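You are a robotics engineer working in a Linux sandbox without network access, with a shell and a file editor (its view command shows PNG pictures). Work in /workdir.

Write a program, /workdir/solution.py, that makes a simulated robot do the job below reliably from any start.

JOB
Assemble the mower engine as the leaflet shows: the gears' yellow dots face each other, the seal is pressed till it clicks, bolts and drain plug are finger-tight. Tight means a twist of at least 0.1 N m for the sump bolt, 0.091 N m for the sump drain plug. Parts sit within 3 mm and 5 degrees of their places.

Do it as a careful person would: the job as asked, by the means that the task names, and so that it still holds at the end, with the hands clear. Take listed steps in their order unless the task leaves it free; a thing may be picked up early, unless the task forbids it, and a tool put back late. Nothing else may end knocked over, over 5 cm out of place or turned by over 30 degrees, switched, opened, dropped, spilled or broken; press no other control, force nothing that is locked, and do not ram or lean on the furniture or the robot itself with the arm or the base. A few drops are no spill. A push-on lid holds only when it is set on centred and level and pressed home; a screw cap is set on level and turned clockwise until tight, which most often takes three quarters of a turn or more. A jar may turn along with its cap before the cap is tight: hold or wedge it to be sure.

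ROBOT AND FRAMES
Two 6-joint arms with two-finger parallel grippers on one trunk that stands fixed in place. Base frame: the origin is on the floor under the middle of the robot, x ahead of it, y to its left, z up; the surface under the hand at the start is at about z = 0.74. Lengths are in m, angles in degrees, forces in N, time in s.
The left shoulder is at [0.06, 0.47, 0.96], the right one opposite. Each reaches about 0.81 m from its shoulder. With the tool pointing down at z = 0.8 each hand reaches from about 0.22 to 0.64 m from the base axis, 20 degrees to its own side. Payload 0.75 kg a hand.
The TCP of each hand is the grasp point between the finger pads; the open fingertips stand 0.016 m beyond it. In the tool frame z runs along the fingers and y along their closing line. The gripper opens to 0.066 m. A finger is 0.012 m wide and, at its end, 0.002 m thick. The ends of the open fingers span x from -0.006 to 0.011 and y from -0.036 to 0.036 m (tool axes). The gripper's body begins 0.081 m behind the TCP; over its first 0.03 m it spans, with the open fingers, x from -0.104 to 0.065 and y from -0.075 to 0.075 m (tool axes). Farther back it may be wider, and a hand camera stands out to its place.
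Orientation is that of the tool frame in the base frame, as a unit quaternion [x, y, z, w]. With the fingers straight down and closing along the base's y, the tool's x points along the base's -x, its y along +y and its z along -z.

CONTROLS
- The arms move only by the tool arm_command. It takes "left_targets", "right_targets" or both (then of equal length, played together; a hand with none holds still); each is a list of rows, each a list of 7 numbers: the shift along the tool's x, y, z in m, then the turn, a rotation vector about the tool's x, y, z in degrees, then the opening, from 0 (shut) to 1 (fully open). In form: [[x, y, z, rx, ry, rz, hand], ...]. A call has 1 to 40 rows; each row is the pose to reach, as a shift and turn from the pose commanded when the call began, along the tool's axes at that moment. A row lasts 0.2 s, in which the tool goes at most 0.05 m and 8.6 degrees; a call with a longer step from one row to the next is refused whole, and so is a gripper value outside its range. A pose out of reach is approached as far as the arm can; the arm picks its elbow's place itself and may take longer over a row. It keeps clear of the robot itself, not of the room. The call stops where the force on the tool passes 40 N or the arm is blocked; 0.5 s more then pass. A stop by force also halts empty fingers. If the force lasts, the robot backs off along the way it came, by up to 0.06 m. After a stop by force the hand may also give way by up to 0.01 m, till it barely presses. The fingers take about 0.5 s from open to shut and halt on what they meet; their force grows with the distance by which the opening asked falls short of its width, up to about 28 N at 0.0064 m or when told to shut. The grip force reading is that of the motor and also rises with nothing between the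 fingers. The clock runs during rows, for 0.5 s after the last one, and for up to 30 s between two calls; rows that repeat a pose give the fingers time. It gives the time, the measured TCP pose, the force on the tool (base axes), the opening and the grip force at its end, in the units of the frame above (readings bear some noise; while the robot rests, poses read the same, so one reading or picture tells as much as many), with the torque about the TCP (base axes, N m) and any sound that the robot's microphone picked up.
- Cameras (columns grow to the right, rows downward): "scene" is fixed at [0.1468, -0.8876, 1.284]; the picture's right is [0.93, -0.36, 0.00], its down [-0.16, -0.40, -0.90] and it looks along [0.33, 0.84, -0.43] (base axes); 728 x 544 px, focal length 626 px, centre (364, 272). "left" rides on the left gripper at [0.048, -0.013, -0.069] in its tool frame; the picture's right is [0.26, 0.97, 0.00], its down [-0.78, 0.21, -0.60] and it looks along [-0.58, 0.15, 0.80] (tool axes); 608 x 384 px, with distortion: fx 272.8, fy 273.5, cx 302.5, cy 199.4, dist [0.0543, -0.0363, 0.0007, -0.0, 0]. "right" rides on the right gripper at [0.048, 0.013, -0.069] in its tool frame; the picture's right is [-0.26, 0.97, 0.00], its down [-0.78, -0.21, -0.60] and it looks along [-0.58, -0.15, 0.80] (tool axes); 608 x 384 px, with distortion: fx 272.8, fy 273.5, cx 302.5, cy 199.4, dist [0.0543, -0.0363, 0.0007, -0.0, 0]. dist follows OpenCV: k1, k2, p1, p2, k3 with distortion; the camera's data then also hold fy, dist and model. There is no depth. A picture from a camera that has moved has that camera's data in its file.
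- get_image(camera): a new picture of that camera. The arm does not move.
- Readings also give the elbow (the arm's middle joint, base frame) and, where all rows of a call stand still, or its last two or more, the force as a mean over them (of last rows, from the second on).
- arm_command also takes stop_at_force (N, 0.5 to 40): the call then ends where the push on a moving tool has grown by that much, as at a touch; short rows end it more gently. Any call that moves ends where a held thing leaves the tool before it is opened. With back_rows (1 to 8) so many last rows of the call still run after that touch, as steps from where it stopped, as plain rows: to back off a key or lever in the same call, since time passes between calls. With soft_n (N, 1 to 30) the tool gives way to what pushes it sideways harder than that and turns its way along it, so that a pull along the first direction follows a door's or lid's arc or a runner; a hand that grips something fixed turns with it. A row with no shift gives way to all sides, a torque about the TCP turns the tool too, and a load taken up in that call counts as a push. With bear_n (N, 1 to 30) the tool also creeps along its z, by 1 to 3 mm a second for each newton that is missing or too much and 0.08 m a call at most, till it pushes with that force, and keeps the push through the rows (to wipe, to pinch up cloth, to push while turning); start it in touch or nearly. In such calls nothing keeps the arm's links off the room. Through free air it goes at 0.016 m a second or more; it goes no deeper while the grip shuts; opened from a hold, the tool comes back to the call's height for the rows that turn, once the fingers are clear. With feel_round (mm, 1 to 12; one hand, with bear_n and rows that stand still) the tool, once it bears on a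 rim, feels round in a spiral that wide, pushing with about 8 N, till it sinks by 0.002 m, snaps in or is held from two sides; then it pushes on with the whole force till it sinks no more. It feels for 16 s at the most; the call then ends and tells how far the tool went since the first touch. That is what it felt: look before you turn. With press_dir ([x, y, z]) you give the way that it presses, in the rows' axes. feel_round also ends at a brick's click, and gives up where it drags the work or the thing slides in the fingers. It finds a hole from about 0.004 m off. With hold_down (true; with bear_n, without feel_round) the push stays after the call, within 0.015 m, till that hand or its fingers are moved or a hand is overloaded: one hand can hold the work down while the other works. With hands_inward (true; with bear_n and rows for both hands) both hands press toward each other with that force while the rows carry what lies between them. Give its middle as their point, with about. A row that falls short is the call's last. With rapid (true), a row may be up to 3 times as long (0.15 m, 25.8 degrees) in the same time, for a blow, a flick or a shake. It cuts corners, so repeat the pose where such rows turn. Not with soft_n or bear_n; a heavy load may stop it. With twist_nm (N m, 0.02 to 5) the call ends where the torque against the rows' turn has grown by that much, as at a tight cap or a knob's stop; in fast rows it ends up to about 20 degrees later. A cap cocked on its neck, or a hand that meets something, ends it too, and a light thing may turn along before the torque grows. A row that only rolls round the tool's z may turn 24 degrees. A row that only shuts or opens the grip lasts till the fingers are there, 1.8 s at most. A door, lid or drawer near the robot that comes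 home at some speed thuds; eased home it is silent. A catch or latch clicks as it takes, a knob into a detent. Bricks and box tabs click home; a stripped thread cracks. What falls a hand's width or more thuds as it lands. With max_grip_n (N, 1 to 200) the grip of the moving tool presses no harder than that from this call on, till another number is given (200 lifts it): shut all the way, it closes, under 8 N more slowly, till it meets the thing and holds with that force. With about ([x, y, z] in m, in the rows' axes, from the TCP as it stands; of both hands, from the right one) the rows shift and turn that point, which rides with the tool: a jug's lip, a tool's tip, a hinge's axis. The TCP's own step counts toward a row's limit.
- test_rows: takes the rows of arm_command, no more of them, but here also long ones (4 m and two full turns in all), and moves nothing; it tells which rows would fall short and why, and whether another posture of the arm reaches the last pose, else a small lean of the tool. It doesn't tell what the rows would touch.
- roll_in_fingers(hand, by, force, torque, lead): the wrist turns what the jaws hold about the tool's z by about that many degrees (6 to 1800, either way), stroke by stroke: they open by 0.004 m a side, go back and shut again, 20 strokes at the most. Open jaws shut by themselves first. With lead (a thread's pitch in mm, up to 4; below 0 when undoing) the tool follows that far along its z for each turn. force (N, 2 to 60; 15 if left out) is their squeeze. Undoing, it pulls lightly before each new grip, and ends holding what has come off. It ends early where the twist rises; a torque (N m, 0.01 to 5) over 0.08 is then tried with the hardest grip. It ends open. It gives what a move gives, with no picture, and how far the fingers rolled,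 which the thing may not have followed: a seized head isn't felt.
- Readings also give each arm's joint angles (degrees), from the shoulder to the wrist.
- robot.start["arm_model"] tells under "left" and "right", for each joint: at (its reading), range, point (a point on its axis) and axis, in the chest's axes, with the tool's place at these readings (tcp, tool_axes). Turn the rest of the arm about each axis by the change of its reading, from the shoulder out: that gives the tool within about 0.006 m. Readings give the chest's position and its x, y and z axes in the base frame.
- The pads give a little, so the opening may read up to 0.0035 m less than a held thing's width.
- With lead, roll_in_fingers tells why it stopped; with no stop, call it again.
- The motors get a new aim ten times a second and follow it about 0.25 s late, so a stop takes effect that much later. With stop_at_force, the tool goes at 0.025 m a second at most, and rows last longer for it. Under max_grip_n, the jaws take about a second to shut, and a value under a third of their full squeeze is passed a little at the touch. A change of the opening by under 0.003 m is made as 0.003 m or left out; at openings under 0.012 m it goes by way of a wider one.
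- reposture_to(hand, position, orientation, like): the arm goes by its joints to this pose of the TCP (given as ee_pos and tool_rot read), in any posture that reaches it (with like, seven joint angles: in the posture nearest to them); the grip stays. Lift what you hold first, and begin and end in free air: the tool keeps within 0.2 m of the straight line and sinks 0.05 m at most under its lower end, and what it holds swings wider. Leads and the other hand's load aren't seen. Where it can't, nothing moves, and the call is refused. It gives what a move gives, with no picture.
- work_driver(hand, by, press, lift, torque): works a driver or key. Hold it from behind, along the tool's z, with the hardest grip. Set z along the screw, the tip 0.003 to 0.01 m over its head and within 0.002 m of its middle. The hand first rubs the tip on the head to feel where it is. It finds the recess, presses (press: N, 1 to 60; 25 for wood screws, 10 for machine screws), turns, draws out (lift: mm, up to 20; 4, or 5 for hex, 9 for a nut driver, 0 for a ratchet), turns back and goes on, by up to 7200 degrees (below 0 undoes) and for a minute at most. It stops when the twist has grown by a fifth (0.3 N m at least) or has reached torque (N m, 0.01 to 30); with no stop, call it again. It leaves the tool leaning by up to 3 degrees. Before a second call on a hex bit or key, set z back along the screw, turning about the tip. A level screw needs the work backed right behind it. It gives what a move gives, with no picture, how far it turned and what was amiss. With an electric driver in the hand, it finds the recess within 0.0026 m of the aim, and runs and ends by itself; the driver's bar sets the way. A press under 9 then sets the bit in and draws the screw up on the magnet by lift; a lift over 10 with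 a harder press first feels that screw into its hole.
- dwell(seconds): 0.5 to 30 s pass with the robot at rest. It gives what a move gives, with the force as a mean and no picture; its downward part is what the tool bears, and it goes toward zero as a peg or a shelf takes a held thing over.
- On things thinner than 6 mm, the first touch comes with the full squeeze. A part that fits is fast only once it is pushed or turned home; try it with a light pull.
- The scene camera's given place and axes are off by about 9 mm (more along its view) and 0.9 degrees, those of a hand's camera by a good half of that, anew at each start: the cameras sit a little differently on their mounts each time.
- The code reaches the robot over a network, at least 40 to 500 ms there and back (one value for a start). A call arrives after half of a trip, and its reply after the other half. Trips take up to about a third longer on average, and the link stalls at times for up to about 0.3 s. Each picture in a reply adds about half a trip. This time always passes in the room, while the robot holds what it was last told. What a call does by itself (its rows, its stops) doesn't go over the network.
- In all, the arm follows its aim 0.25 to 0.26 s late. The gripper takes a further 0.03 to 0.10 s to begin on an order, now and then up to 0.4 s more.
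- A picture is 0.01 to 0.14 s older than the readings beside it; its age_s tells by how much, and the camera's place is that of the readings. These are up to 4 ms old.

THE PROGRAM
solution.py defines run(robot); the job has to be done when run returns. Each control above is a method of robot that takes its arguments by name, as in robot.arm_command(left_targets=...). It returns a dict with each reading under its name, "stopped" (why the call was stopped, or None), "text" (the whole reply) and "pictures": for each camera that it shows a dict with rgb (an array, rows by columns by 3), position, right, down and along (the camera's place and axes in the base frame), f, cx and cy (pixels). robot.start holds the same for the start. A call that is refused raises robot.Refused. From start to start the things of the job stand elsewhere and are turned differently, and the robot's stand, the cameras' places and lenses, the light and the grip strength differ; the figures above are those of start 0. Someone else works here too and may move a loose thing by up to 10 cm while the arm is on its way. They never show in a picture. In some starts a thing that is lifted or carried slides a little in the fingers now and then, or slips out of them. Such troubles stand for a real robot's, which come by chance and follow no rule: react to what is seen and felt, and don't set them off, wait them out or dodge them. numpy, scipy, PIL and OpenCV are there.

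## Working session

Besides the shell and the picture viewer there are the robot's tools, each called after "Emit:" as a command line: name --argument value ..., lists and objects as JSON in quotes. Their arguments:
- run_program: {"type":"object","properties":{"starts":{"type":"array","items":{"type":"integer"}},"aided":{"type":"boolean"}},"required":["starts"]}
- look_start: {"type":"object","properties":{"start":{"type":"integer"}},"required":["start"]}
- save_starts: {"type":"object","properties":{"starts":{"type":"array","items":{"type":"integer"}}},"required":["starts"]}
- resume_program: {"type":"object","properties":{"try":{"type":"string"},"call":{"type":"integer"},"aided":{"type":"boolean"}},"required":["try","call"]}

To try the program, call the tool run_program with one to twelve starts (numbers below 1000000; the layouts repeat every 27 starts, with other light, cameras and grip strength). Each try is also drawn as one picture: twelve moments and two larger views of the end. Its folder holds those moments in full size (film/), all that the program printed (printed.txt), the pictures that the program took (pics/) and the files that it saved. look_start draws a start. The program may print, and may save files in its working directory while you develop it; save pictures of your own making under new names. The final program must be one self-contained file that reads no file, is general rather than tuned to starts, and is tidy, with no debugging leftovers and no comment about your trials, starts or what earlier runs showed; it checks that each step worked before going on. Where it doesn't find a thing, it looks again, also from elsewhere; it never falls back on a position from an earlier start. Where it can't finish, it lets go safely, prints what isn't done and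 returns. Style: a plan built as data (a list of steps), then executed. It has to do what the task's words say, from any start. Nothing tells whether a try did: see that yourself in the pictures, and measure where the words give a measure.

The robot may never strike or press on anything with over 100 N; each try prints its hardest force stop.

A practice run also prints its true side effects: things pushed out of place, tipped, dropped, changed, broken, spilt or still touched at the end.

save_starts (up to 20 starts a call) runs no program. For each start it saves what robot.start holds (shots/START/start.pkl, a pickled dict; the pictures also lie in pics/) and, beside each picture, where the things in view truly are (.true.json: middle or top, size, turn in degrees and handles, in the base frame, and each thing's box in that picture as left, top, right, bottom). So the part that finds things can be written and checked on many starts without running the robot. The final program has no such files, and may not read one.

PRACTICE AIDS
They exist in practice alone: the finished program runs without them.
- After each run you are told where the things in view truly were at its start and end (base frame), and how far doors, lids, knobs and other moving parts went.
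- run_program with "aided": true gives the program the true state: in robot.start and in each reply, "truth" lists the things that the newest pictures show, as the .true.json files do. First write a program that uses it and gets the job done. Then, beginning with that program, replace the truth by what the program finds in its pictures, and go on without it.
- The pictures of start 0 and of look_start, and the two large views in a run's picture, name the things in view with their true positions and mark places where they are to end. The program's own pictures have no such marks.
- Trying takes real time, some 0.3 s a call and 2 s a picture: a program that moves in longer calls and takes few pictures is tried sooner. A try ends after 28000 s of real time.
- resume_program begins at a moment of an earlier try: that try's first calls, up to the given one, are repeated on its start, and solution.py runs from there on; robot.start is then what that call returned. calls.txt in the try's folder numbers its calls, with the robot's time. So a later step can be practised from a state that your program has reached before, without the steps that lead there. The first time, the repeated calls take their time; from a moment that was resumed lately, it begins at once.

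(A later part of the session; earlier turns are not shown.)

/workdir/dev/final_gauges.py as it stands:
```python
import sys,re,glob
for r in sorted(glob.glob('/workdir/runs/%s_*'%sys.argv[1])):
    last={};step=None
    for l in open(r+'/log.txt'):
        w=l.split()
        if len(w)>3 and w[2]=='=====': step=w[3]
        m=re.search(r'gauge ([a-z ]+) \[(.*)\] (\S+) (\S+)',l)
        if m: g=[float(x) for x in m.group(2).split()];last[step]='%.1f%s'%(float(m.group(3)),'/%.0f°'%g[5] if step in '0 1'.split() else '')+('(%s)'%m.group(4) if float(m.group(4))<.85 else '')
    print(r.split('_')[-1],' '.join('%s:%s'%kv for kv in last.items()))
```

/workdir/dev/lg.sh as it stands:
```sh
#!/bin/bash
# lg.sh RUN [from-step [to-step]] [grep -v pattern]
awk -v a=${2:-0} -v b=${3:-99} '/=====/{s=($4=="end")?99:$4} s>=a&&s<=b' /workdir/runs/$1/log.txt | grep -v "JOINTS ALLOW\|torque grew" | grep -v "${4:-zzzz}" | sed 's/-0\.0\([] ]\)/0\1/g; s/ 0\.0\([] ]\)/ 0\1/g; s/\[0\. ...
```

Emit:
run_program --starts '[486243,696744,540813,92524,646535,275831,144788,288289]'

```text
start 486243: the program ran to its end; ended at 1432 s after 697 calls; force stops 0; side effects: en bolt4 is still touched; picture: runs/074_start486243/film.png
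truly, at the start (base frame, m): timing gear middle [0.321, -0.13, 0.747], turned 56.0 degrees; camshaft middle [0.602, -0.079, 0.778], turned 105.0 degrees; governor gear middle [0.34, -0.286, 0.749], turned 101.0 degrees; governor sleeve middle [0.498, -0.42, 0.749], turned 20.0 degrees; thrust washer middle [0.413, -0.202, 0.741], turned 61.0 degrees; ball bearing middle [0.447, -0.086, 0.746], turned 23.0 degrees; dowel pin middle [0.307, -0.367, 0.75], turned 51.0 degrees; dowel pin middle [0.368, -0.218, 0.75], turned 77.0 degrees; sump gasket middle [0.4, 0.309, 0.755], turned -119.0 degrees; sump cover middle [0.642, 0.371, 0.76], turned 68.0 degrees; drive pulley middle [0.741, -0.351, 0.751], turned -69.0 degrees; oil seal middle [0.436, -0.171, 0.744], turned 70.0 degrees; sump drain plug middle [0.39, -0.393, 0.75], turned 127.0 degrees; sump bolt middle [0.679, -0.244, 0.746], turned -24.0 degrees; sump bolt middle [0.322, -0.012, 0.746], turned -134.0 degrees; sump bolt middle [0.65, -0.324, 0.747], turned 106.0 degrees
truly, at the end (base frame, m): timing gear middle [0.445, 0.085, 0.809], turned -65.0 degrees; camshaft middle [0.47, 0.032, 0.804], turned -63.0 degrees; governor gear middle [0.409, 0.037, 0.812], turned -120.0 degrees; governor sleeve middle [0.408, 0.037, 0.823], turned 64.0 degrees; ball bearing middle [0.445, 0.085, 0.824], turned 7.0 degrees; dowel pin middle [0.451, 0.144, 0.813], turned 63.0 degrees; dowel pin middle [0.442, -0.015, 0.813], turned -28.0 degrees; sump gasket middle [0.4, 0.309, 0.755], turned -119.0 degrees; sump cover middle [0.642, 0.371, 0.76], turned 68.0 degrees; drive pulley middle [0.741, -0.351, 0.751], turned -69.0 degrees; oil seal middle [0.436, -0.171, 0.744], turned 70.0 degrees; sump drain plug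 middle [0.39, -0.393, 0.75], turned 127.0 degrees; sump bolt middle [0.679, -0.244, 0.746], turned -24.0 degrees; sump bolt middle [0.322, -0.012, 0.746], turned -134.0 degrees; sump bolt middle [0.65, -0.324, 0.747], turned 106.0 degrees; sump bolt middle [0.586, 0.017, 0.775], turned -77.0 degrees
Trouble: the right arm was stopped on its way.
Trouble: the right arm does not reach.
Trouble: the right arm does not reach.
Trouble: the right arm does not reach.
Trouble: the right arm does not reach.
Trouble: the right arm does not reach.
Trouble: the right arm does not reach.
Trouble: the right arm does not reach.
Trouble: the right arm does not reach.
Trouble: the right arm does not reach.
Trouble: the right arm does not reach.
Trouble: the right arm does not reach.
Trouble: the right arm does not reach.
Trouble: the right arm does not reach.
Trouble: the right arm does not reach.
Trouble: the right arm does not reach.
Trouble: the right arm does not reach.
Trouble: the right arm does not reach.
Trouble: the right arm does not reach.
failed 8 gasket the gasket could not be fitted

start 696744: the program ran to its end; ended at 2920 s after 1659 calls; force stops 3, the hardest at 47 N; side effects: none; picture: runs/074_start696744/film.png
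truly, at the start (base frame, m): timing gear middle [0.318, -0.11, 0.747], turned -114.0 degrees; camshaft middle [0.551, -0.264, 0.769], turned -72.0 degrees; governor gear middle [0.324, -0.218, 0.749], turned -23.0 degrees; governor sleeve middle [0.276, -0.367, 0.749], turned 100.0 degrees; thrust washer middle [0.441, -0.351, 0.741], turned 64.0 degrees; ball bearing middle [0.264, 0.228, 0.746], turned -122.0 degrees; dowel pin middle [0.42, -0.173, 0.75], turned -155.0 degrees; dowel pin middle [0.531, 0.019, 0.75], turned 159.0 degrees; sump gasket middle [0.348, 0.392, 0.755], turned -94.0 degrees; sump cover middle [0.623, 0.433, 0.76], turned 145.0 degrees; drive pulley middle [0.277, -0.305, 0.751], turned 172.0 degrees; oil seal middle [0.342, -0.353, 0.744], turned -94.0 degrees; sump drain plug middle [0.373, -0.15, 0.75], turned -161.0 degrees; sump bolt middle [0.555, 0.068, 0.747], turned -37.0 degrees; sump bolt middle [0.567, -0.146, 0.747], turned -119.0 degrees; sump bolt middle [0.267, -0.038, 0.747], turned 171.0 degrees
truly, at the end (base frame, m): sump gasket middle [0.397, 0.115, 0.813], turned -89.0 degrees; sump cover middle [0.397, 0.115, 0.834], turned -90.0 degrees; drive pulley middle [0.395, 0.135, 0.871], turned 148.0 degrees; oil seal middle [0.395, 0.135, 0.853], turned -62.0 degrees; sump drain plug middle [0.349, 0.115, 0.846], turned 98.0 degrees; sump bolt middle [0.339, 0.055, 0.825], turned 163.0 degrees; sump bolt middle [0.447, 0.163, 0.825], turned 176.0 degrees; sump bolt middle [0.348, 0.172, 0.825], turned -78.0 degrees; sump bolt middle [0.457, 0.043, 0.825], turned 171.0 degrees; gasket rest middle [0.349, 0.388, 0.747], turned -94.0 degrees; washer rest middle [0.385, -0.285, 0.746], turned -90.0 degrees
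Trouble: the bolt is not in the fingers.
Trouble: the left arm was stopped on its way.
Trouble: the left arm was stopped on its way.
Trouble: the gasket is not in the fingers.
Trouble: the gasket does not show in its place.
Trouble: the left hand does not get down to the bolt.

start 540813: the program ran to its end; ended at 2616 s after 1426 calls; force stops 1, the hardest at 40 N; side effects: none; picture: runs/074_start540813/film.png
truly, at the start (base frame, m): timing gear middle [0.431, -0.2, 0.747], turned -153.0 degrees; camshaft middle [0.643, -0.378, 0.778], turned 62.0 degrees; governor gear middle [0.609, -0.122, 0.749], turned 91.0 degrees; governor sleeve middle [0.516, -0.434, 0.749], turned 118.0 degrees; thrust washer middle [0.43, -0.125, 0.741], turned -10.0 degrees; ball bearing middle [0.534, 0.173, 0.746], turned -38.0 degrees; dowel pin middle [0.559, -0.444, 0.75], turned 126.0 degrees; dowel pin middle [0.401, -0.267, 0.75], turned -92.0 degrees; sump gasket middle [0.377, 0.305, 0.755], turned -84.0 degrees; sump cover middle [0.664, 0.33, 0.76], turned -114.0 degrees; drive pulley middle [0.327, -0.439, 0.751], turned 175.0 degrees; oil seal middle [0.317, -0.353, 0.744], turned -114.0 degrees; sump drain plug middle [0.337, -0.234, 0.75], turned 18.0 degrees; sump bolt middle [0.427, -0.329, 0.746], turned -43.0 degrees; sump bolt middle [0.452, 0.155, 0.746], turned -86.0 degrees; sump bolt middle [0.357, -0.162, 0.747], turned -169.0 degrees
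truly, at the end (base frame, m): sump gasket middle [0.447, 0.015, 0.813], turned -90.0 degrees; sump cover middle [0.447, 0.014, 0.834], turned -90.0 degrees; drive pulley middle [0.445, 0.035, 0.871], turned 16.0 degrees; oil seal middle [0.445, 0.035, 0.853], turned 80.0 degrees; sump drain plug middle [0.399, 0.015, 0.846], turned 144.0 degrees; sump bolt middle [0.507, -0.057, 0.825], turned -153.0 degrees; sump bolt middle [0.398, 0.072, 0.825], turned 99.0 degrees; sump bolt middle [0.497, 0.063, 0.825], turned 12.0 degrees; sump bolt middle [0.389, -0.045, 0.825], turned -83.0 degrees; washer rest middle [0.435, -0.385, 0.746], turned -90.0 degrees; gasket rest middle [0.378, 0.3, 0.747], turned -84.0 degrees; bolt rack middle [0.527, -0.275, 0.756], turned -90.0 degrees

start 92524: the program ran to its end; ended at 4127 s after 2005 calls; force stops 0; side effects: none; picture: runs/074_start92524/film.png
truly, at the start (base frame, m): timing gear middle [0.317, -0.01, 0.747], turned 172.0 degrees; camshaft middle [0.595, -0.469, 0.778], turned 147.0 degrees; governor gear middle [0.383, -0.251, 0.749], turned -88.0 degrees; governor sleeve middle [0.294, -0.246, 0.749], turned -71.0 degrees; thrust washer middle [0.374, -0.323, 0.741], turned -71.0 degrees; ball bearing middle [0.424, -0.179, 0.746], turned -16.0 degrees; dowel pin middle [0.589, -0.323, 0.75], turned -128.0 degrees; dowel pin middle [0.466, -0.283, 0.75], turned 173.0 degrees; sump gasket middle [0.392, 0.18, 0.755], turned -97.0 degrees; sump cover middle [0.606, 0.261, 0.76], turned -75.0 degrees; drive pulley middle [0.349, -0.459, 0.751], turned 120.0 degrees; oil seal middle [0.333, -0.179, 0.744], turned 132.0 degrees; sump drain plug middle [0.588, -0.158, 0.75], turned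 -81.0 degrees; sump bolt middle [0.627, 0.021, 0.747], turned -67.0 degrees; sump bolt middle [0.49, -0.177, 0.746], turned 114.0 degrees; sump bolt middle [0.623, -0.247, 0.747], turned 27.0 degrees
truly, at the end (base frame, m): sump gasket middle [0.447, -0.036, 0.813], turned -90.0 degrees; sump cover middle [0.447, -0.036, 0.834], turned -90.0 degrees; drive pulley middle [0.445, -0.015, 0.871], turned -34.0 degrees; oil seal middle [0.445, -0.015, 0.853], turned 138.0 degrees; sump drain plug middle [0.399, -0.035, 0.846], turned 38.0 degrees; sump bolt middle [0.497, 0.013, 0.825], turned 138.0 degrees; sump bolt middle [0.389, -0.095, 0.825], turned 151.0 degrees; sump bolt middle [0.507, -0.107, 0.825], turned 93.0 degrees; sump bolt middle [0.398, 0.022, 0.825], turned -85.0 degrees; washer rest middle [0.435, -0.435, 0.746], turned -90.0 degrees; bolt rack middle [0.527, -0.325, 0.756], turned -90.0 degrees
Trouble: the camshaft does not show in its place.
Trouble: the camshaft does not show in its place.
Trouble: the camshaft does not show in its place.
Trouble: the camshaft does not show in its place.
Trouble: the camshaft does not show in its place.
Trouble: the camshaft does not show in its place.
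failed 1 camshaft the camshaft could not be fitted
Trouble: the left arm does not reach.
Trouble: the right arm does not reach.
Trouble: the right arm was stopped on its way.

start 646535: the program ran to its end; ended at 3470 s after 1914 calls; force stops 1, the hardest at 40 N; side effects: none; picture: runs/074_start646535/film.png
truly, at the start (base frame, m): timing gear middle [0.278, 0.084, 0.747], turned 60.0 degrees; camshaft middle [0.535, -0.142, 0.778], turned -161.0 degrees; governor gear middle [0.38, -0.005, 0.749], turned 179.0 degrees; governor sleeve middle [0.257, -0.024, 0.749], turned -42.0 degrees; thrust washer middle [0.451, -0.262, 0.741], turned -79.0 degrees; ball bearing middle [0.323, -0.231, 0.746], turned -90.0 degrees; dowel pin middle [0.45, 0.081, 0.75], turned -59.0 degrees; sump gasket middle [0.334, 0.506, 0.755], turned -76.0 degrees; sump cover middle [0.559, 0.491, 0.76], turned -58.0 degrees; drive pulley middle [0.29, -0.11, 0.751], turned 64.0 degrees; oil seal middle [0.575, 0.031, 0.744], turned -25.0 degrees; sump drain plug middle [0.555, 0.145, 0.75], turned 62.0 degrees; sump bolt middle [0.286, 0.173, 0.746], turned 128.0 degrees; sump bolt middle [0.368, 0.056, 0.746], turned -156.0 degrees; sump bolt middle [0.387, -0.247, 0.747], turned 134.0 degrees; sump bolt middle [0.536, 0.096, 0.747], turned 12.0 degrees
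truly, at the end (base frame, m): sump gasket middle [0.397, 0.215, 0.813], turned -90.0 degrees; sump cover middle [0.397, 0.215, 0.834], turned -90.0 degrees; drive pulley middle [0.395, 0.235, 0.871], turned -62.0 degrees; sump drain plug middle [0.349, 0.216, 0.846], turned 155.0 degrees; sump bolt middle [0.348, 0.272, 0.825], turned 125.0 degrees; sump bolt middle [0.447, 0.263, 0.825], turned 149.0 degrees; sump bolt middle [0.457, 0.143, 0.825], turned -141.0 degrees; sump bolt middle [0.339, 0.155, 0.825], turned -95.0 degrees; gasket rest middle [0.336, 0.502, 0.747], turned -76.0 degrees; washer rest middle [0.385, -0.185, 0.746], turned -90.0 degrees
Trouble: the dowel does not go in.
Trouble: the left hand does not get down to the dowel.
Trouble: the dowel is not where it was.
Trouble: the seal lies badly in the fingers.
Trouble: the seal lies badly in the fingers.
Trouble: the left arm is held up.
Trouble: the seal lies badly in the fingers.
Trouble: the left arm is held up.

start 275831: the program ran to its end; ended at 2629 s after 1540 calls; force stops 0; side effects: none; picture: runs/074_start275831/film.png
truly, at the start (base frame, m): timing gear middle [0.613, -0.134, 0.747], turned 131.0 degrees; camshaft middle [0.552, -0.387, 0.778], turned -34.0 degrees; governor gear middle [0.315, -0.203, 0.749], turned -171.0 degrees; governor sleeve middle [0.412, -0.411, 0.749], turned 35.0 degrees; thrust washer middle [0.411, -0.085, 0.741], turned 68.0 degrees; ball bearing middle [0.318, -0.022, 0.746], turned 30.0 degrees; dowel pin middle [0.44, -0.228, 0.75], turned -159.0 degrees; dowel pin middle [0.733, -0.239, 0.75], turned -43.0 degrees; sump gasket middle [0.424, 0.287, 0.755], turned -86.0 degrees; sump cover middle [0.65, 0.352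, 0.76], turned -95.0 degrees; drive pulley middle [0.387, -0.217, 0.751], turned 176.0 degrees; oil seal middle [0.429, -0.282, 0.744], turned -165.0 degrees; sump drain plug middle [0.423, -0.148, 0.75], turned -72.0 degrees; sump bolt middle [0.494, -0.058, 0.746], turned -156.0 degrees; sump bolt middle [0.315, -0.132, 0.746], turned -101.0 degrees; sump bolt middle [0.35, -0.325, 0.747], turned 100.0 degrees
truly, at the end (base frame, m): sump gasket middle [0.447, 0.065, 0.813], turned -90.0 degrees; sump cover middle [0.447, 0.064, 0.834], turned -90.0 degrees; drive pulley middle [0.445, 0.085, 0.871], turned 136.0 degrees; oil seal middle [0.445, 0.085, 0.853], turned 72.0 degrees; sump drain plug middle [0.399, 0.065, 0.846], turned 82.0 degrees; sump bolt middle [0.497, 0.113, 0.825], turned 63.0 degrees; sump bolt middle [0.507, -0.007, 0.825], turned 142.0 degrees; sump bolt middle [0.398, 0.122, 0.825], turned -137.0 degrees; sump bolt middle [0.389, 0.005, 0.825], turned -140.0 degrees; washer rest middle [0.435, -0.335, 0.746], turned -90.0 degrees; gasket rest middle [0.425, 0.282, 0.747], turned -86.0 degrees
Trouble: the timing gear is not where it was.
Trouble: the timing gear is not in the fingers.
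Trouble: the bolt is not in the fingers.
Trouble: the bolt does not get tight.

start 144788: the program ran to its end; ended at 4136 s after 1886 calls; force stops 0; side effects: none; picture: runs/074_start144788/film.png
truly, at the start (base frame, m): timing gear middle [0.354, -0.015, 0.747], turned -43.0 degrees; camshaft middle [0.529, -0.21, 0.783], turned -39.0 degrees; governor gear middle [0.608, 0.105, 0.749], turned -157.0 degrees; governor sleeve middle [0.301, -0.005, 0.749], turned -30.0 degrees; thrust washer middle [0.442, -0.018, 0.741], turned 10.0 degrees; ball bearing middle [0.41, -0.132, 0.746], turned 139.0 degrees; dowel pin middle [0.302, -0.243, 0.75], turned 70.0 degrees; dowel pin middle [0.337, -0.235, 0.75], turned -74.0 degrees; sump gasket middle [0.38, 0.432, 0.755], turned -102.0 degrees; sump cover middle [0.659, 0.446, 0.76], turned -140.0 degrees; drive pulley middle [0.413, -0.302, 0.751], turned 114.0 degrees; oil seal middle [0.615, -0.096, 0.744], turned 142.0 degrees; sump drain plug middle [0.3, -0.163, 0.75], turned -99.0 degrees; sump bolt middle [0.678, -0.284, 0.746], turned -75.0 degrees; sump bolt middle [0.367, -0.194, 0.746], turned -70.0 degrees; sump bolt middle [0.297, -0.078, 0.747], turned -80.0 degrees
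truly, at the end (base frame, m): sump gasket middle [0.447, 0.165, 0.813], turned -90.0 degrees; sump cover middle [0.447, 0.165, 0.834], turned -90.0 degrees; drive pulley middle [0.445, 0.185, 0.871], turned 169.0 degrees; oil seal middle [0.445, 0.185, 0.853], turned 139.0 degrees; sump drain plug middle [0.399, 0.165, 0.846], turned 28.0 degrees; sump bolt middle [0.389, 0.105, 0.825], turned -142.0 degrees; sump bolt middle [0.507, 0.093, 0.825], turned 116.0 degrees; sump bolt middle [0.399, 0.222, 0.825], turned 153.0 degrees; sump bolt middle [0.497, 0.213, 0.825], turned 98.0 degrees; gasket rest middle [0.38, 0.428, 0.747], turned -102.0 degrees; washer rest middle [0.435, -0.235, 0.746], turned -90.0 degrees
Trouble: the camshaft is not where it was.
Trouble: the bolt is not in the fingers.
Trouble: the washer is not in the fingers.

start 288289: the program ran to its end; ended at 2604 s after 1340 calls; force stops 0; side effects: none; picture: runs/074_start288289/film.png
truly, at the start (base frame, m): timing gear middle [0.308, -0.041, 0.747], turned -95.0 degrees; camshaft middle [0.709, -0.293, 0.778], turned -25.0 degrees; governor gear middle [0.327, -0.219, 0.749], turned 57.0 degrees; governor sleeve middle [0.621, -0.147, 0.749], turned -141.0 degrees; thrust washer middle [0.432, -0.187, 0.741], turned -28.0 degrees; ball bearing middle [0.575, -0.033, 0.746], turned 162.0 degrees; dowel pin middle [0.588, -0.159, 0.75], turned -167.0 degrees; dowel pin middle [0.42, -0.279, 0.75], turned 51.0 degrees; sump gasket middle [0.373, 0.307, 0.755], turned -82.0 degrees; sump cover middle [0.613, 0.315, 0.76], turned 9.0 degrees; drive pulley middle [0.368, -0.375, 0.751], turned -44.0 degrees; oil seal middle [0.603, -0.214, 0.744], turned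 -107.0 degrees; sump drain plug middle [0.3, 0.06, 0.75], turned -75.0 degrees; sump bolt middle [0.639, -0.046, 0.746], turned 67.0 degrees; sump bolt middle [0.462, -0.053, 0.747], turned 175.0 degrees; sump bolt middle [0.608, -0.314, 0.747], turned 55.0 degrees
truly, at the end (base frame, m): sump gasket middle [0.447, 0.065, 0.813], turned -90.0 degrees; sump cover middle [0.447, 0.065, 0.834], turned -90.0 degrees; drive pulley middle [0.445, 0.085, 0.871], turned -168.0 degrees; oil seal middle [0.445, 0.085, 0.853], turned -48.0 degrees; sump drain plug middle [0.399, 0.065, 0.846], turned -37.0 degrees; sump bolt middle [0.389, 0.005, 0.825], turned -128.0 degrees; sump bolt middle [0.497, 0.113, 0.825], turned 74.0 degrees; sump bolt middle [0.399, 0.122, 0.825], turned -136.0 degrees; sump bolt middle [0.507, -0.007, 0.825], turned -128.0 degrees; washer rest middle [0.435, -0.335, 0.746], turned -90.0 degrees; gasket rest middle [0.374, 0.303, 0.747], turned -82.0 degrees
```

```bash
cd /workdir; W=170 dev/lg.sh 074_start486243 8 8 'bear \|stock' | awk '/haul/{h++; if(h%12!=1) next} {print}' | head -40; echo; head -3 runs/074_start92524/log.txt | cut -c1-250; W=170 dev/lg.sh 074_start92524 1 1 'haul\|bear ' | head -16; python dev/final_gauges.py 074
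```

```text
658 ===== 8 gasket real 1192 cpu 133
658 hemmed in (bolt [591.6 12.1 746.8] 11.69)
660 recognise bolt [-1.7 -0.9 -0.1 1.0 1.0 -0.2] 1.09 #78
675 at grip [-0.9 -0.5 -2.2 0.7 1.2 0.9]
676 recognise bolt [0.7 1.1 -0.2 0 0 0.1] 1.10 #79
677 shut 5.40 32.90 [0.9 0 2.4 20.7 0.5 -12.1]
679 measure bolt [0.1 -0.3 -0.4 0.3 1.7 -0.1] 1.20 5.40 #80
679 TROUBLE the right arm does not reach
680 measure bolt [0 -0.1 0 0.1 0.2 0] 1.14 5.40 #81
680 TROUBLE the right arm does not reach
681 measure bolt [0 0.1 0.1 0 -0.3 0] 1.21 5.40 #82
681 TROUBLE the right arm does not reach
682 measure bolt [0 0 0.0 0.1 0.1 0] 1.19 5.40 #83
682 TROUBLE the right arm does not reach
683 measure bolt [0 0 0 0 -0.1 0] 1.17 5.40 #84
683 TROUBLE the right arm does not reach
684 measure bolt [0 0 0 0.0 0.1 0] 1.17 5.40 #85
684 TROUBLE the right arm does not reach
685 measure bolt [0 0 0 0 0.1 0] 1.16 5.40 #86
685 TROUBLE the right arm does not reach
686 measure bolt [0 0 0 0 0.1 0] 1.18 5.40 #87
686 TROUBLE the right arm does not reach
687 measure bolt [0 0 0 0 0 0.0] 1.19 5.40 #88
687 TROUBLE the right arm does not reach
688 measure bolt [0 0 0 0 0 0] 1.18 5.40 #89
688 TROUBLE the right arm does not reach
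689 measure bolt [0.1 0 0 0 0.1 0] 1.15 5.40 #90
689 TROUBLE the right arm does not reach
690 measure bolt [0 -0.1 -0.1 0 0.3 -0.1] 1.17 5.40 #91
690 TROUBLE the right arm does not reach
691 measure bolt [0 0 0.1 0 -0.2 0] 1.21 5.40 #92
691 TROUBLE the right arm does not reach
692 measure bolt [0.1 0 -0.1 -0.1 0 0] 1.15 5.40 #93
692 TROUBLE the right arm does not reach
693 measure bolt [0 0.1 0 0.1 0 0] 1.22 5.40 #94
693 TROUBLE the right arm does not reach
694 measure bolt [0 0 -0.1 -0.1 0.1 0] 1.15 5.40 #95
694 TROUBLE the right arm does not reach
695 measure bolt [0 0.1 0.1 0 -0.3 0.1] 1.14 5.40 #96
695 TROUBLE the right arm does not reach

  76   162 ready 22
  76   162 ===== 0 timing gear real 391 cpu 82
  76   162 pick timing gear right 0.59 H(4,0,0) 10.00
107 ===== 1 camshaft real 443 cpu 84
107 pick camshaft right 1.53 H(54,0,0) 10.00
109 recognise camshaft [-0.1 -0.2 0.1 0 0.0 0] 1.20 #8
116 at grip [-0.3 1.5 -0.5 -0.8 0.2 0]
117 recognise camshaft [0.1 -0.1 0.2 0 0.0 0] 1.15 #9
118 shut 13.30 33.20 [0.3 0 0.3 0 1.0 0.1]
120 measure camshaft [-0.3 0.2 -0.2 -0.2 0.2 0.5] 1.19 13.30 #10
122 slid? 0.60 0.80 [-6.3 -0.4 3.1 0.2 -10.0 -0.2]
122 measure camshaft [-0.1 0 0.6 -0.1 -0.8 0.4] 0.60 13.30 #11
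132 over mouth [-1.4 -1.0 -4.9 -0.6 0.3 0]
133 dipped -1.30 [0.7 0.2 0 -0.3 -0.1 -0.1] [-2.2 -2.1 -2.9]
138 slid? 0.54 0.79 [-7.6 0.3 1.4 -0.1 -11.5 0.2]
138 measure camshaft [-7.6 0.3 1.4 -0.1 -11.5 0.2] 0.79 13.30 #12
144 over mouth [-0.3 -0.4 -2.3 -0.5 0.5 0]
145 dipped 0.35 [-0.9 -0.9 0 -0.7 0.6 0.1] [-1.1 -1.0 2.0]
150 measure camshaft [1.1 0.2 0.2 -0.2 0.8 0.2] 0.61 13.30 #13
start144788 0:1.0/-0° 1:-0.0/0° 2:0.1 3:-1.8 4:1.9 5:1.5 6:-0.0 7:-1.2 8:0.6 9:1.2 10:-0.1 11:1.9 12:-0.4 13:-0.6 14:-0.5 15:1.9 16:1.1
start275831 0:1.1/-0° 1:-0.2/0° 2:1.5 3:-0.4 4:1.0 5:0.9 6:0.6 7:0.1 8:-0.7 9:-0.1 10:-0.3 11:-0.2 12:-1.0 13:0.6 14:0.8 15:1.9 16:0.1
start288289 0:0.0/0° 1:0.2/-0° 2:0.5 3:-0.1 4:0.4 5:0.7 6:-1.2 7:-0.3 8:-0.1 9:0.5 10:-0.3 11:0.0 12:0.2 13:0.3 14:1.3 15:0.7 16:0.7
start486243 0:1.4/-0° 1:0.7/2° 2:1.8 3:-0.7 4:0.1 5:0.5 6:-0.6 7:1.1
start540813 0:1.4/-0° 1:-0.4/1° 2:1.2 3:-0.0 4:0.5 5:1.0 6:-1.1 7:0.6 8:-0.6 9:0.3 10:-0.5 11:1.0 12:-0.8 13:-0.1 14:0.9 15:1.7 16:0.9
start646535 0:0.4/-0° 1:-0.6/-0° 2:1.2 3:-1.1 4:1.5 5:0.5 6:-1.4 7:-7.0 8:-0.8 9:0.2 10:-1.6 11:0.4 12:-0.9 13:0.5 14:-0.1 15:1.1 16:0.4
start696744 0:0.5/0° 1:-1.2/0° 2:1.0 3:-1.2 4:1.8 5:0.4 6:0.7 7:1.2 8:0.3 9:-0.3 10:0.1 11:0.6 12:0.6 13:0.4 14:0.3 15:0.8 16:-0.2
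start92524 0:0.1/0° 1:26.5/2°(0.39) 2:1.7 3:-1.2 4:1.8 5:1.6 6:1.1 7:-0.4 8:0.1 9:0.5 10:0.2 11:0.1 12:0.1 13:1.1 14:1.6 15:1.9 16:0.8
```

```bash
cd /workdir; ls -la --time-style=full-iso runs/074_start92524/film.png runs/074_start92524/s0.pkl; W=170 dev/lg.sh 074_start92524 1 1 'haul\|bear \|stand ' | sed -n 16,70p; echo;  W=170 dev/lg.sh 074_start646535 6 7 'haul\|bear \|stock' | tail -75
```

```text
-rw-r--r-- 1 agent agent 1311301 1970-01-01 00:00:00.000000000 +0000 runs/074_start92524/film.png
-rw-r--r-- 1 agent agent    5952 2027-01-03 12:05:52.316198525 +0000 runs/074_start92524/s0.pkl
150 measure camshaft [1.1 0.2 0.2 -0.2 0.8 0.2] 0.61 13.30 #13
161 over mouth [-1.1 0.1 -2.8 -0.1 0.6 -0.1]
162 dipped 0.14 [-2.0 0.3 0 -0.1 0.6 0] [0.6 -1.6 1.8]
166 slid? 0.60 0.73 [14.5 -0.2 3.2 -0.3 19.9 0.8]
166 measure camshaft [1.2 -0.1 0.1 0.1 0.9 0.3] 0.60 13.30 #14
178 over mouth [-0.2 -0.8 -3.1 -0.7 0.3 0.3]
179 dipped 0.19 [-0.8 -2.4 0 -0.8 0.3 0.1] [-1.7 -1.3 0.9]
184 measure camshaft [1.7 0 -0.2 -0.1 1.0 0.2] 0.65 13.30 #15
194 over mouth [-1.5 -1.1 -3.9 -0.4 1.0 0.2]
195 dipped 0.01 [-0.9 -1.6 0 -0.6 0.9 0.2] [0.8 0 1.2]
200 measure camshaft [0.4 0.1 -0.2 -0.1 0.2 -0.1] 0.60 13.30 #16
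208 over mouth [-1.4 -0.7 -3.9 -0.5 0.3 0.1]
209 dipped 0.23 [-2.9 0.2 0 -0.4 0.3 0.1] [-2.4 -2.8 -0.1]
214 slid? 0.51 0.63 [7.2 0 0.8 0.1 8.5 0.3]
214 measure camshaft [0.8 0 0.1 0 0.7 0.1] 0.51 13.30 #17
224 over mouth [-0.9 -1.4 -3.4 -0.4 0.5 -0.1]
225 dipped -2.98 [1.1 -2.3 0 -0.1 0 -0.4] [-3.3 -2.7 -3.4]
228 slid? 0.54 0.65 [16.2 -0.5 4.0 0.2 19.3 0.4]
228 measure camshaft [1.3 0 0 0 1.2 0.1] 0.54 13.30 #18
232 seated -0.17 [3.5 -0.8 0 0.0 -0.1 -0.6] [2.7 3.7 -1.5]
236 gauge camshaft [-0.5 0.1 2.6 0 0 1.3] 2.63 0.37 #19
238 gauge camshaft [-0.4 0 2.9 0 0 2.8] 2.87 0.34 #20
240 gauge camshaft [-0.5 0 2.5 0 0 2.6] 2.50 0.33 #21
240 TROUBLE the camshaft does not show in its place
313 stock camshaft [0.5 -0.1 0.8] 0.31
313 stock governor gear [0.4 -0.3 0.7] 0.87
313 stock bolt [0.6 -0.2 0.7] 0.88
313 found
314 gauge camshaft [-0.5 0 -3.0 0 0.0 -8.0] -3.00 0.00 #22
316 gauge camshaft [0.1 -0.5 2.9 0 0 4.1] 2.89 0.37 #23
318 gauge camshaft [0.9 -0.1 25.9 0 0.1 -8.0] 25.90 0.39 #24
318 TROUBLE the camshaft does not show in its place
391 stock bolt [0.5 -0.2 0.7] 0.88
391 stock bolt [0.6 -0.2 0.7] 0.84
391 stock dowel [0.5 -0.3 0.8] 0.89
391 stock camshaft [0.5 -0.1 0.8] 0.37
391 found
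392 gauge camshaft [-0.5 0 -3.0 0 0.0 -8.0] -3.00 0.00 #25
394 gauge camshaft [0 -0.5 2.6 0 0 3.9] 2.57 0.38 #26
398 gauge camshaft [0.2 -0.2 6.6 0 0.1 -0.6] 6.59 0.41 #27
398 TROUBLE the camshaft does not show in its place
470 stock governor gear [0.4 -0.3 0.7] 0.85
470 stock bolt [0.6 -0.1 0.7] 0.89
470 stock bolt [0.5 -0.2 0.7] 0.84
470 stock bolt [0.6 0 0.7] 0.88
470 stock dowel [0.6 -0.3 0.8] 0.88
470 stock camshaft [0.5 -0.1 0.8] 0.44
470 found
471 gauge camshaft [-0.5 0 -3.0 0 0.0 -8.0] -3.00 0.00 #28
473 gauge camshaft [0 0 2.9 0 0 3.2] 2.92 0.37 #29
475 gauge camshaft [0 -0.1 2.4 0 0 3.7] 2.45 0.38 #30
475 TROUBLE the camshaft does not show in its place
548 stock governor gear [0.4 -0.3 0.7] 0.89
548 stock bolt [0.5 -0.2 0.7] 0.85
548 stock bolt [0.6 -0.2 0.7] 0.87

450 dipped -0.14 [-1.8 3.8 0 0.7 -0.3 0.3] [-5.3 3.7 11.6]
453 measure dowel [0.1 0.1 -0.3 -0.2 -0.1 0] 1.09 8.80 #63
462 over mouth [-0.6 0.8 -3.8 0.4 0.2 -0.1]
463 dipped -3.21 [0.8 0.1 0 0.4 -0.7 -0.2] [-4.6 1.2 6.3]
466 measure dowel [0.7 0 -0.2 0 2.0 0] 1.13 8.80 #64
473 over mouth [-1.2 0.1 -2.9 0.3 0.6 -0.3]
474 dipped 0.41 [-0.9 2.0 0 0.4 0.3 -0.2] [-7.8 3.5 14.0]
477 measure dowel [0.1 0 -0.1 0 0 0.0] 1.15 8.80 #65
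487 over mouth [-1.4 0.7 -4.2 0.6 0.2 0.3]
488 dipped 0.77 [-2.6 1.3 0 0.8 -0.3 0.3] [-6.0 3.3 13.5]
491 measure dowel [0.1 0 -0.2 0 0.2 0] 1.06 8.80 #66
498 over mouth [-0.5 0.5 -2.6 0.3 0 0.1]
499 dipped -3.18 [1.2 0.3 0 0.4 -0.6 0] [-1.8 1.4 6.0]
500 TROUBLE the dowel does not go in
501 measure dowel [0.6 0.2 1.5 0 2.2 0.1] 1.18 8.80 #67
503 measure dowel [0.3 0 -0.2 0.1 1.2 0] 1.13 8.80 #68
511 down [0.6 6.1 -0.1 1.5 -0.3 -0.1]
586 found
586 pick dowel left 1.17 H(9.5,0,0) 0.00
589 recognise dowel [0 -0.1 -0.1 0 0.0 0] 1.13 #69
629 at grip [4.5 -1.6 8.5 -0.6 -1.2 0.1]
629 TROUBLE the left hand does not get down to the dowel
701 found
701 pick dowel left 1.24 H(9.5,0,0) 0.00
704 recognise dowel [-0.3 0.4 0 0.0 0 0.0] 1.09 #70
713 at grip [-0.8 -0.1 0.2 -0.2 -0.4 0.1]
714 recognise dowel [-0.3 0 0 0.0 0 0.0] 1.11 #71
715 shut 8.80 31.00 [-0.5 0 0.5 0 -0.1 -0.1]
717 measure dowel [0.2 0 0.1 0 0.2 0] 1.22 8.80 #72
719 measure dowel [0.7 0 0.0 0 0.7 0] 1.07 8.80 #73
723 over mouth [-1.4 0.3 -3.2 -0.3 0.4 -0.6]
724 dipped -0.54 [-1.1 -0.4 0 -0.6 -0.2 -0.6] [-4.9 2.4 20.1]
729 measure dowel [0 -0.1 -1.9 0.1 0.1 0] 1.08 8.80 #74
731 measure dowel [0 -0.1 -2.1 0.1 -0.3 0] 1.05 8.80 #75
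738 over mouth [-0.8 0.6 -3.6 0 0 1.9]
739 dipped -0.76 [-0.3 -0.1 0 -0.5 -0.6 1.9] [-4.8 2.3 19.2]
744 measure dowel [-0.5 0.1 -0.4 0 0.7 0] 1.01 8.80 #76
751 over mouth [-1.2 0.8 -4.3 0 0.8 0.6]
752 dipped -1.83 [-0.3 1.1 0 -0.5 0.1 0.7] [-5.6 3.0 17.8]
764 seated 0.48 [0.6 -0.8 0 0 -0.2 0.5] [-1.6 1.4 1.3]
768 gauge dowel [0.1 -0.2 2.9 0 0 129.5] 2.88 1.20 #77
768 stand left 2.67 0.00
770 gauge dowel [0.1 0 3.3 0 0 129.5] 3.29 1.14 #78
770 stand left 0.96 0.00
776 touched [0.9 -0.6 3.9 -0.1 -0.3 0.6] [-1.3 0.8 8.6]
786 pressed [0.2 0.1 0.1 0.1 -0.2 -0.1] [-0.9 -0.2 33.9]
789 gauge dowel [0.1 -0.1 -1.4 0 0 129.5] -1.45 1.06 #79
789 ===== 7 dowel real 1143 cpu 134
789 rake with 9.91 now inf left 9.46 H(40.3,0,0)
792 recognise bolt [-0.6 -0.7 0 -1.2 0.8 0.6] 1.13 #80
799 at grip [0.1 0.5 0.6 0.1 0.1 0]
800 recognise bolt [-0.2 0.7 0 -0.4 0.3 -0.6] 1.07 #81
801 shut 11.90 31.00 [-0.7 0 -0.5 -11.8 -0.2 -2.1]
803 measure bolt [1.0 0 -0.5 0.1 -0.3 0] 1.09 11.90 #82
805 measure bolt [0.2 -0.1 -0.9 -0.1 0.6 0] 0.74 11.90 #83
805 stroke of 6.58 [565.0 196.8 741.5] [0 58.0 0] 55.93 26.00
809 behind [-0.4 0.4 -0.3 0.1 0 0.1] [-2.0 0.4 0.8] #84
811 raked [-0.6 2.5 -0.1 0 0.2 0.1] [7.4 -2.8 -2.5] #85
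813 measure bolt [0 0 -0.2 0.2 0.2 0] 0.92 11.90 #86
827 sought [566.6 259.7 750.1] (dowel [560.6 378.0 750.0] 0.00 0.56) #87
831 measure bolt [-0.5 -0.1 2.6 0.5 -3.5 0.1] 1.19 11.90 #88
833 down [0.2 -0.4 -0.9 0 -0.4 -0.1]
836 pick dowel left 1.17 H(9.5,0,0) 0.00
839 recognise dowel [3.0 0 0 0.0 0 0.0] 0.08 #89
839 TROUBLE the dowel is not where it was
911 found
912 gauge dowel [-0.5 0 -3.0 0 0.0 0] -3.00 0.00 #90
912 stand left 0.50 0.00
915 gauge dowel [-0.5 0 -3.4 0 0 0] -3.41 0.56 #91
915 stand left 2.36 0.00
917 gauge dowel [-0.1 0 -3.7 0 0 0] -3.72 0.63 #92
917 stand left 0.00 0.00
927 touched [0.2 0.4 -3.5 0.3 0.1 -0.2] [-3.1 4.3 0.1]
927 pressed [0.2 0.4 -3.5 0.3 0.1 -0.2] [-3.1 4.3 0.1]
930 gauge dowel [-0.7 0.2 -7.0 0 0 0] -6.99 1.28 #93
```

```bash
cd /workdir/dev; export OMP_NUM_THREADS=1; ls -la --time-style=full-iso ../runs/074_*/log.txt | awk '{print $7}' | sort | tail -1; cat show.py showfull.py; python show.py 074_start92524 10 11 12 14 18 19 20 21
```

```text
13:01:00.642702558
"""show.py RUN n n n ... [-w half_mm] [-raw] -> v/a.png"""
from lib import *
a=sys.argv[1:];raw='-raw' in a;full='-full' in a;half=None
if '-w' in a: i=a.index('-w');half=float(a[i+1])*MM;del a[i:i+2]
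a=[x for x in a if x[0]!='-'];ims=[]
for x in a[1:]:
    run,n=x.split(':') if ':' in x else (a[0],x)
    v,th,tag=load_note(run+'*' if '_' not in run else run,int(n))
    if full or not th: im=(255*(v.rgb/255)**.7).astype(np.uint8)
    else: im=overlay(v,[] if raw else th[:1],th[0].middle,half or min(th[0].radius*1.5+6*MM,.09),330)
    im=np.ascontiguousarray(im);cv2.putText(im,'%s %s'%(n,tag),(3,12),0,.45,(255,255,0));ims.append(im)
mont(ims,'/workdir/v/a.png',2 if full else 4)
"""showfull.py RUN n n .. [-k zoom] [-c u0 v0 u1 v1] -> whole picture with the fitted edges"""
from lib import *
a=sys.argv[1:];k=2;c=(0,0,608,384)
if '-k' in a: i=a.index('-k');k=float(a[i+1]);del a[i:i+2]
if '-c' in a: i=a.index('-c');c=tuple(map(int,a[i+1:i+5]));del a[i:i+5]
ims=[]
for x in a[1:]:
    run,n=x.split(':') if ':' in x else (a[0],x)
    v,th,tag=load_note(run,int(n));M=np.array([[k,0,-k*c[0]],[0,k,-k*c[1]]],float)
    im=cv2.warpAffine(v.rgb,M,(int(k*(c[2]-c[0])),int(k*(c[3]-c[1]))),flags=cv2.INTER_CUBIC);im=(255*(im/255)**.7).astype(np.uint8)
    for t in th:
        s=Sighting(t,v,[],0)
        for u in v.project(carry(t.T,s.points))@M[:,:2].T+M[:,2]: cv2.circle(im,tuple(int(x) for x in np.round(u*8)),9,(255,0,255),-1,cv2.LINE_AA,3)
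    cv2.putText(im,'%s %s'%(n,tag),(3,12),0,.45,(255,255,0));ims.append(im)
mont(ims,'/workdir/v/a.png',2)
```

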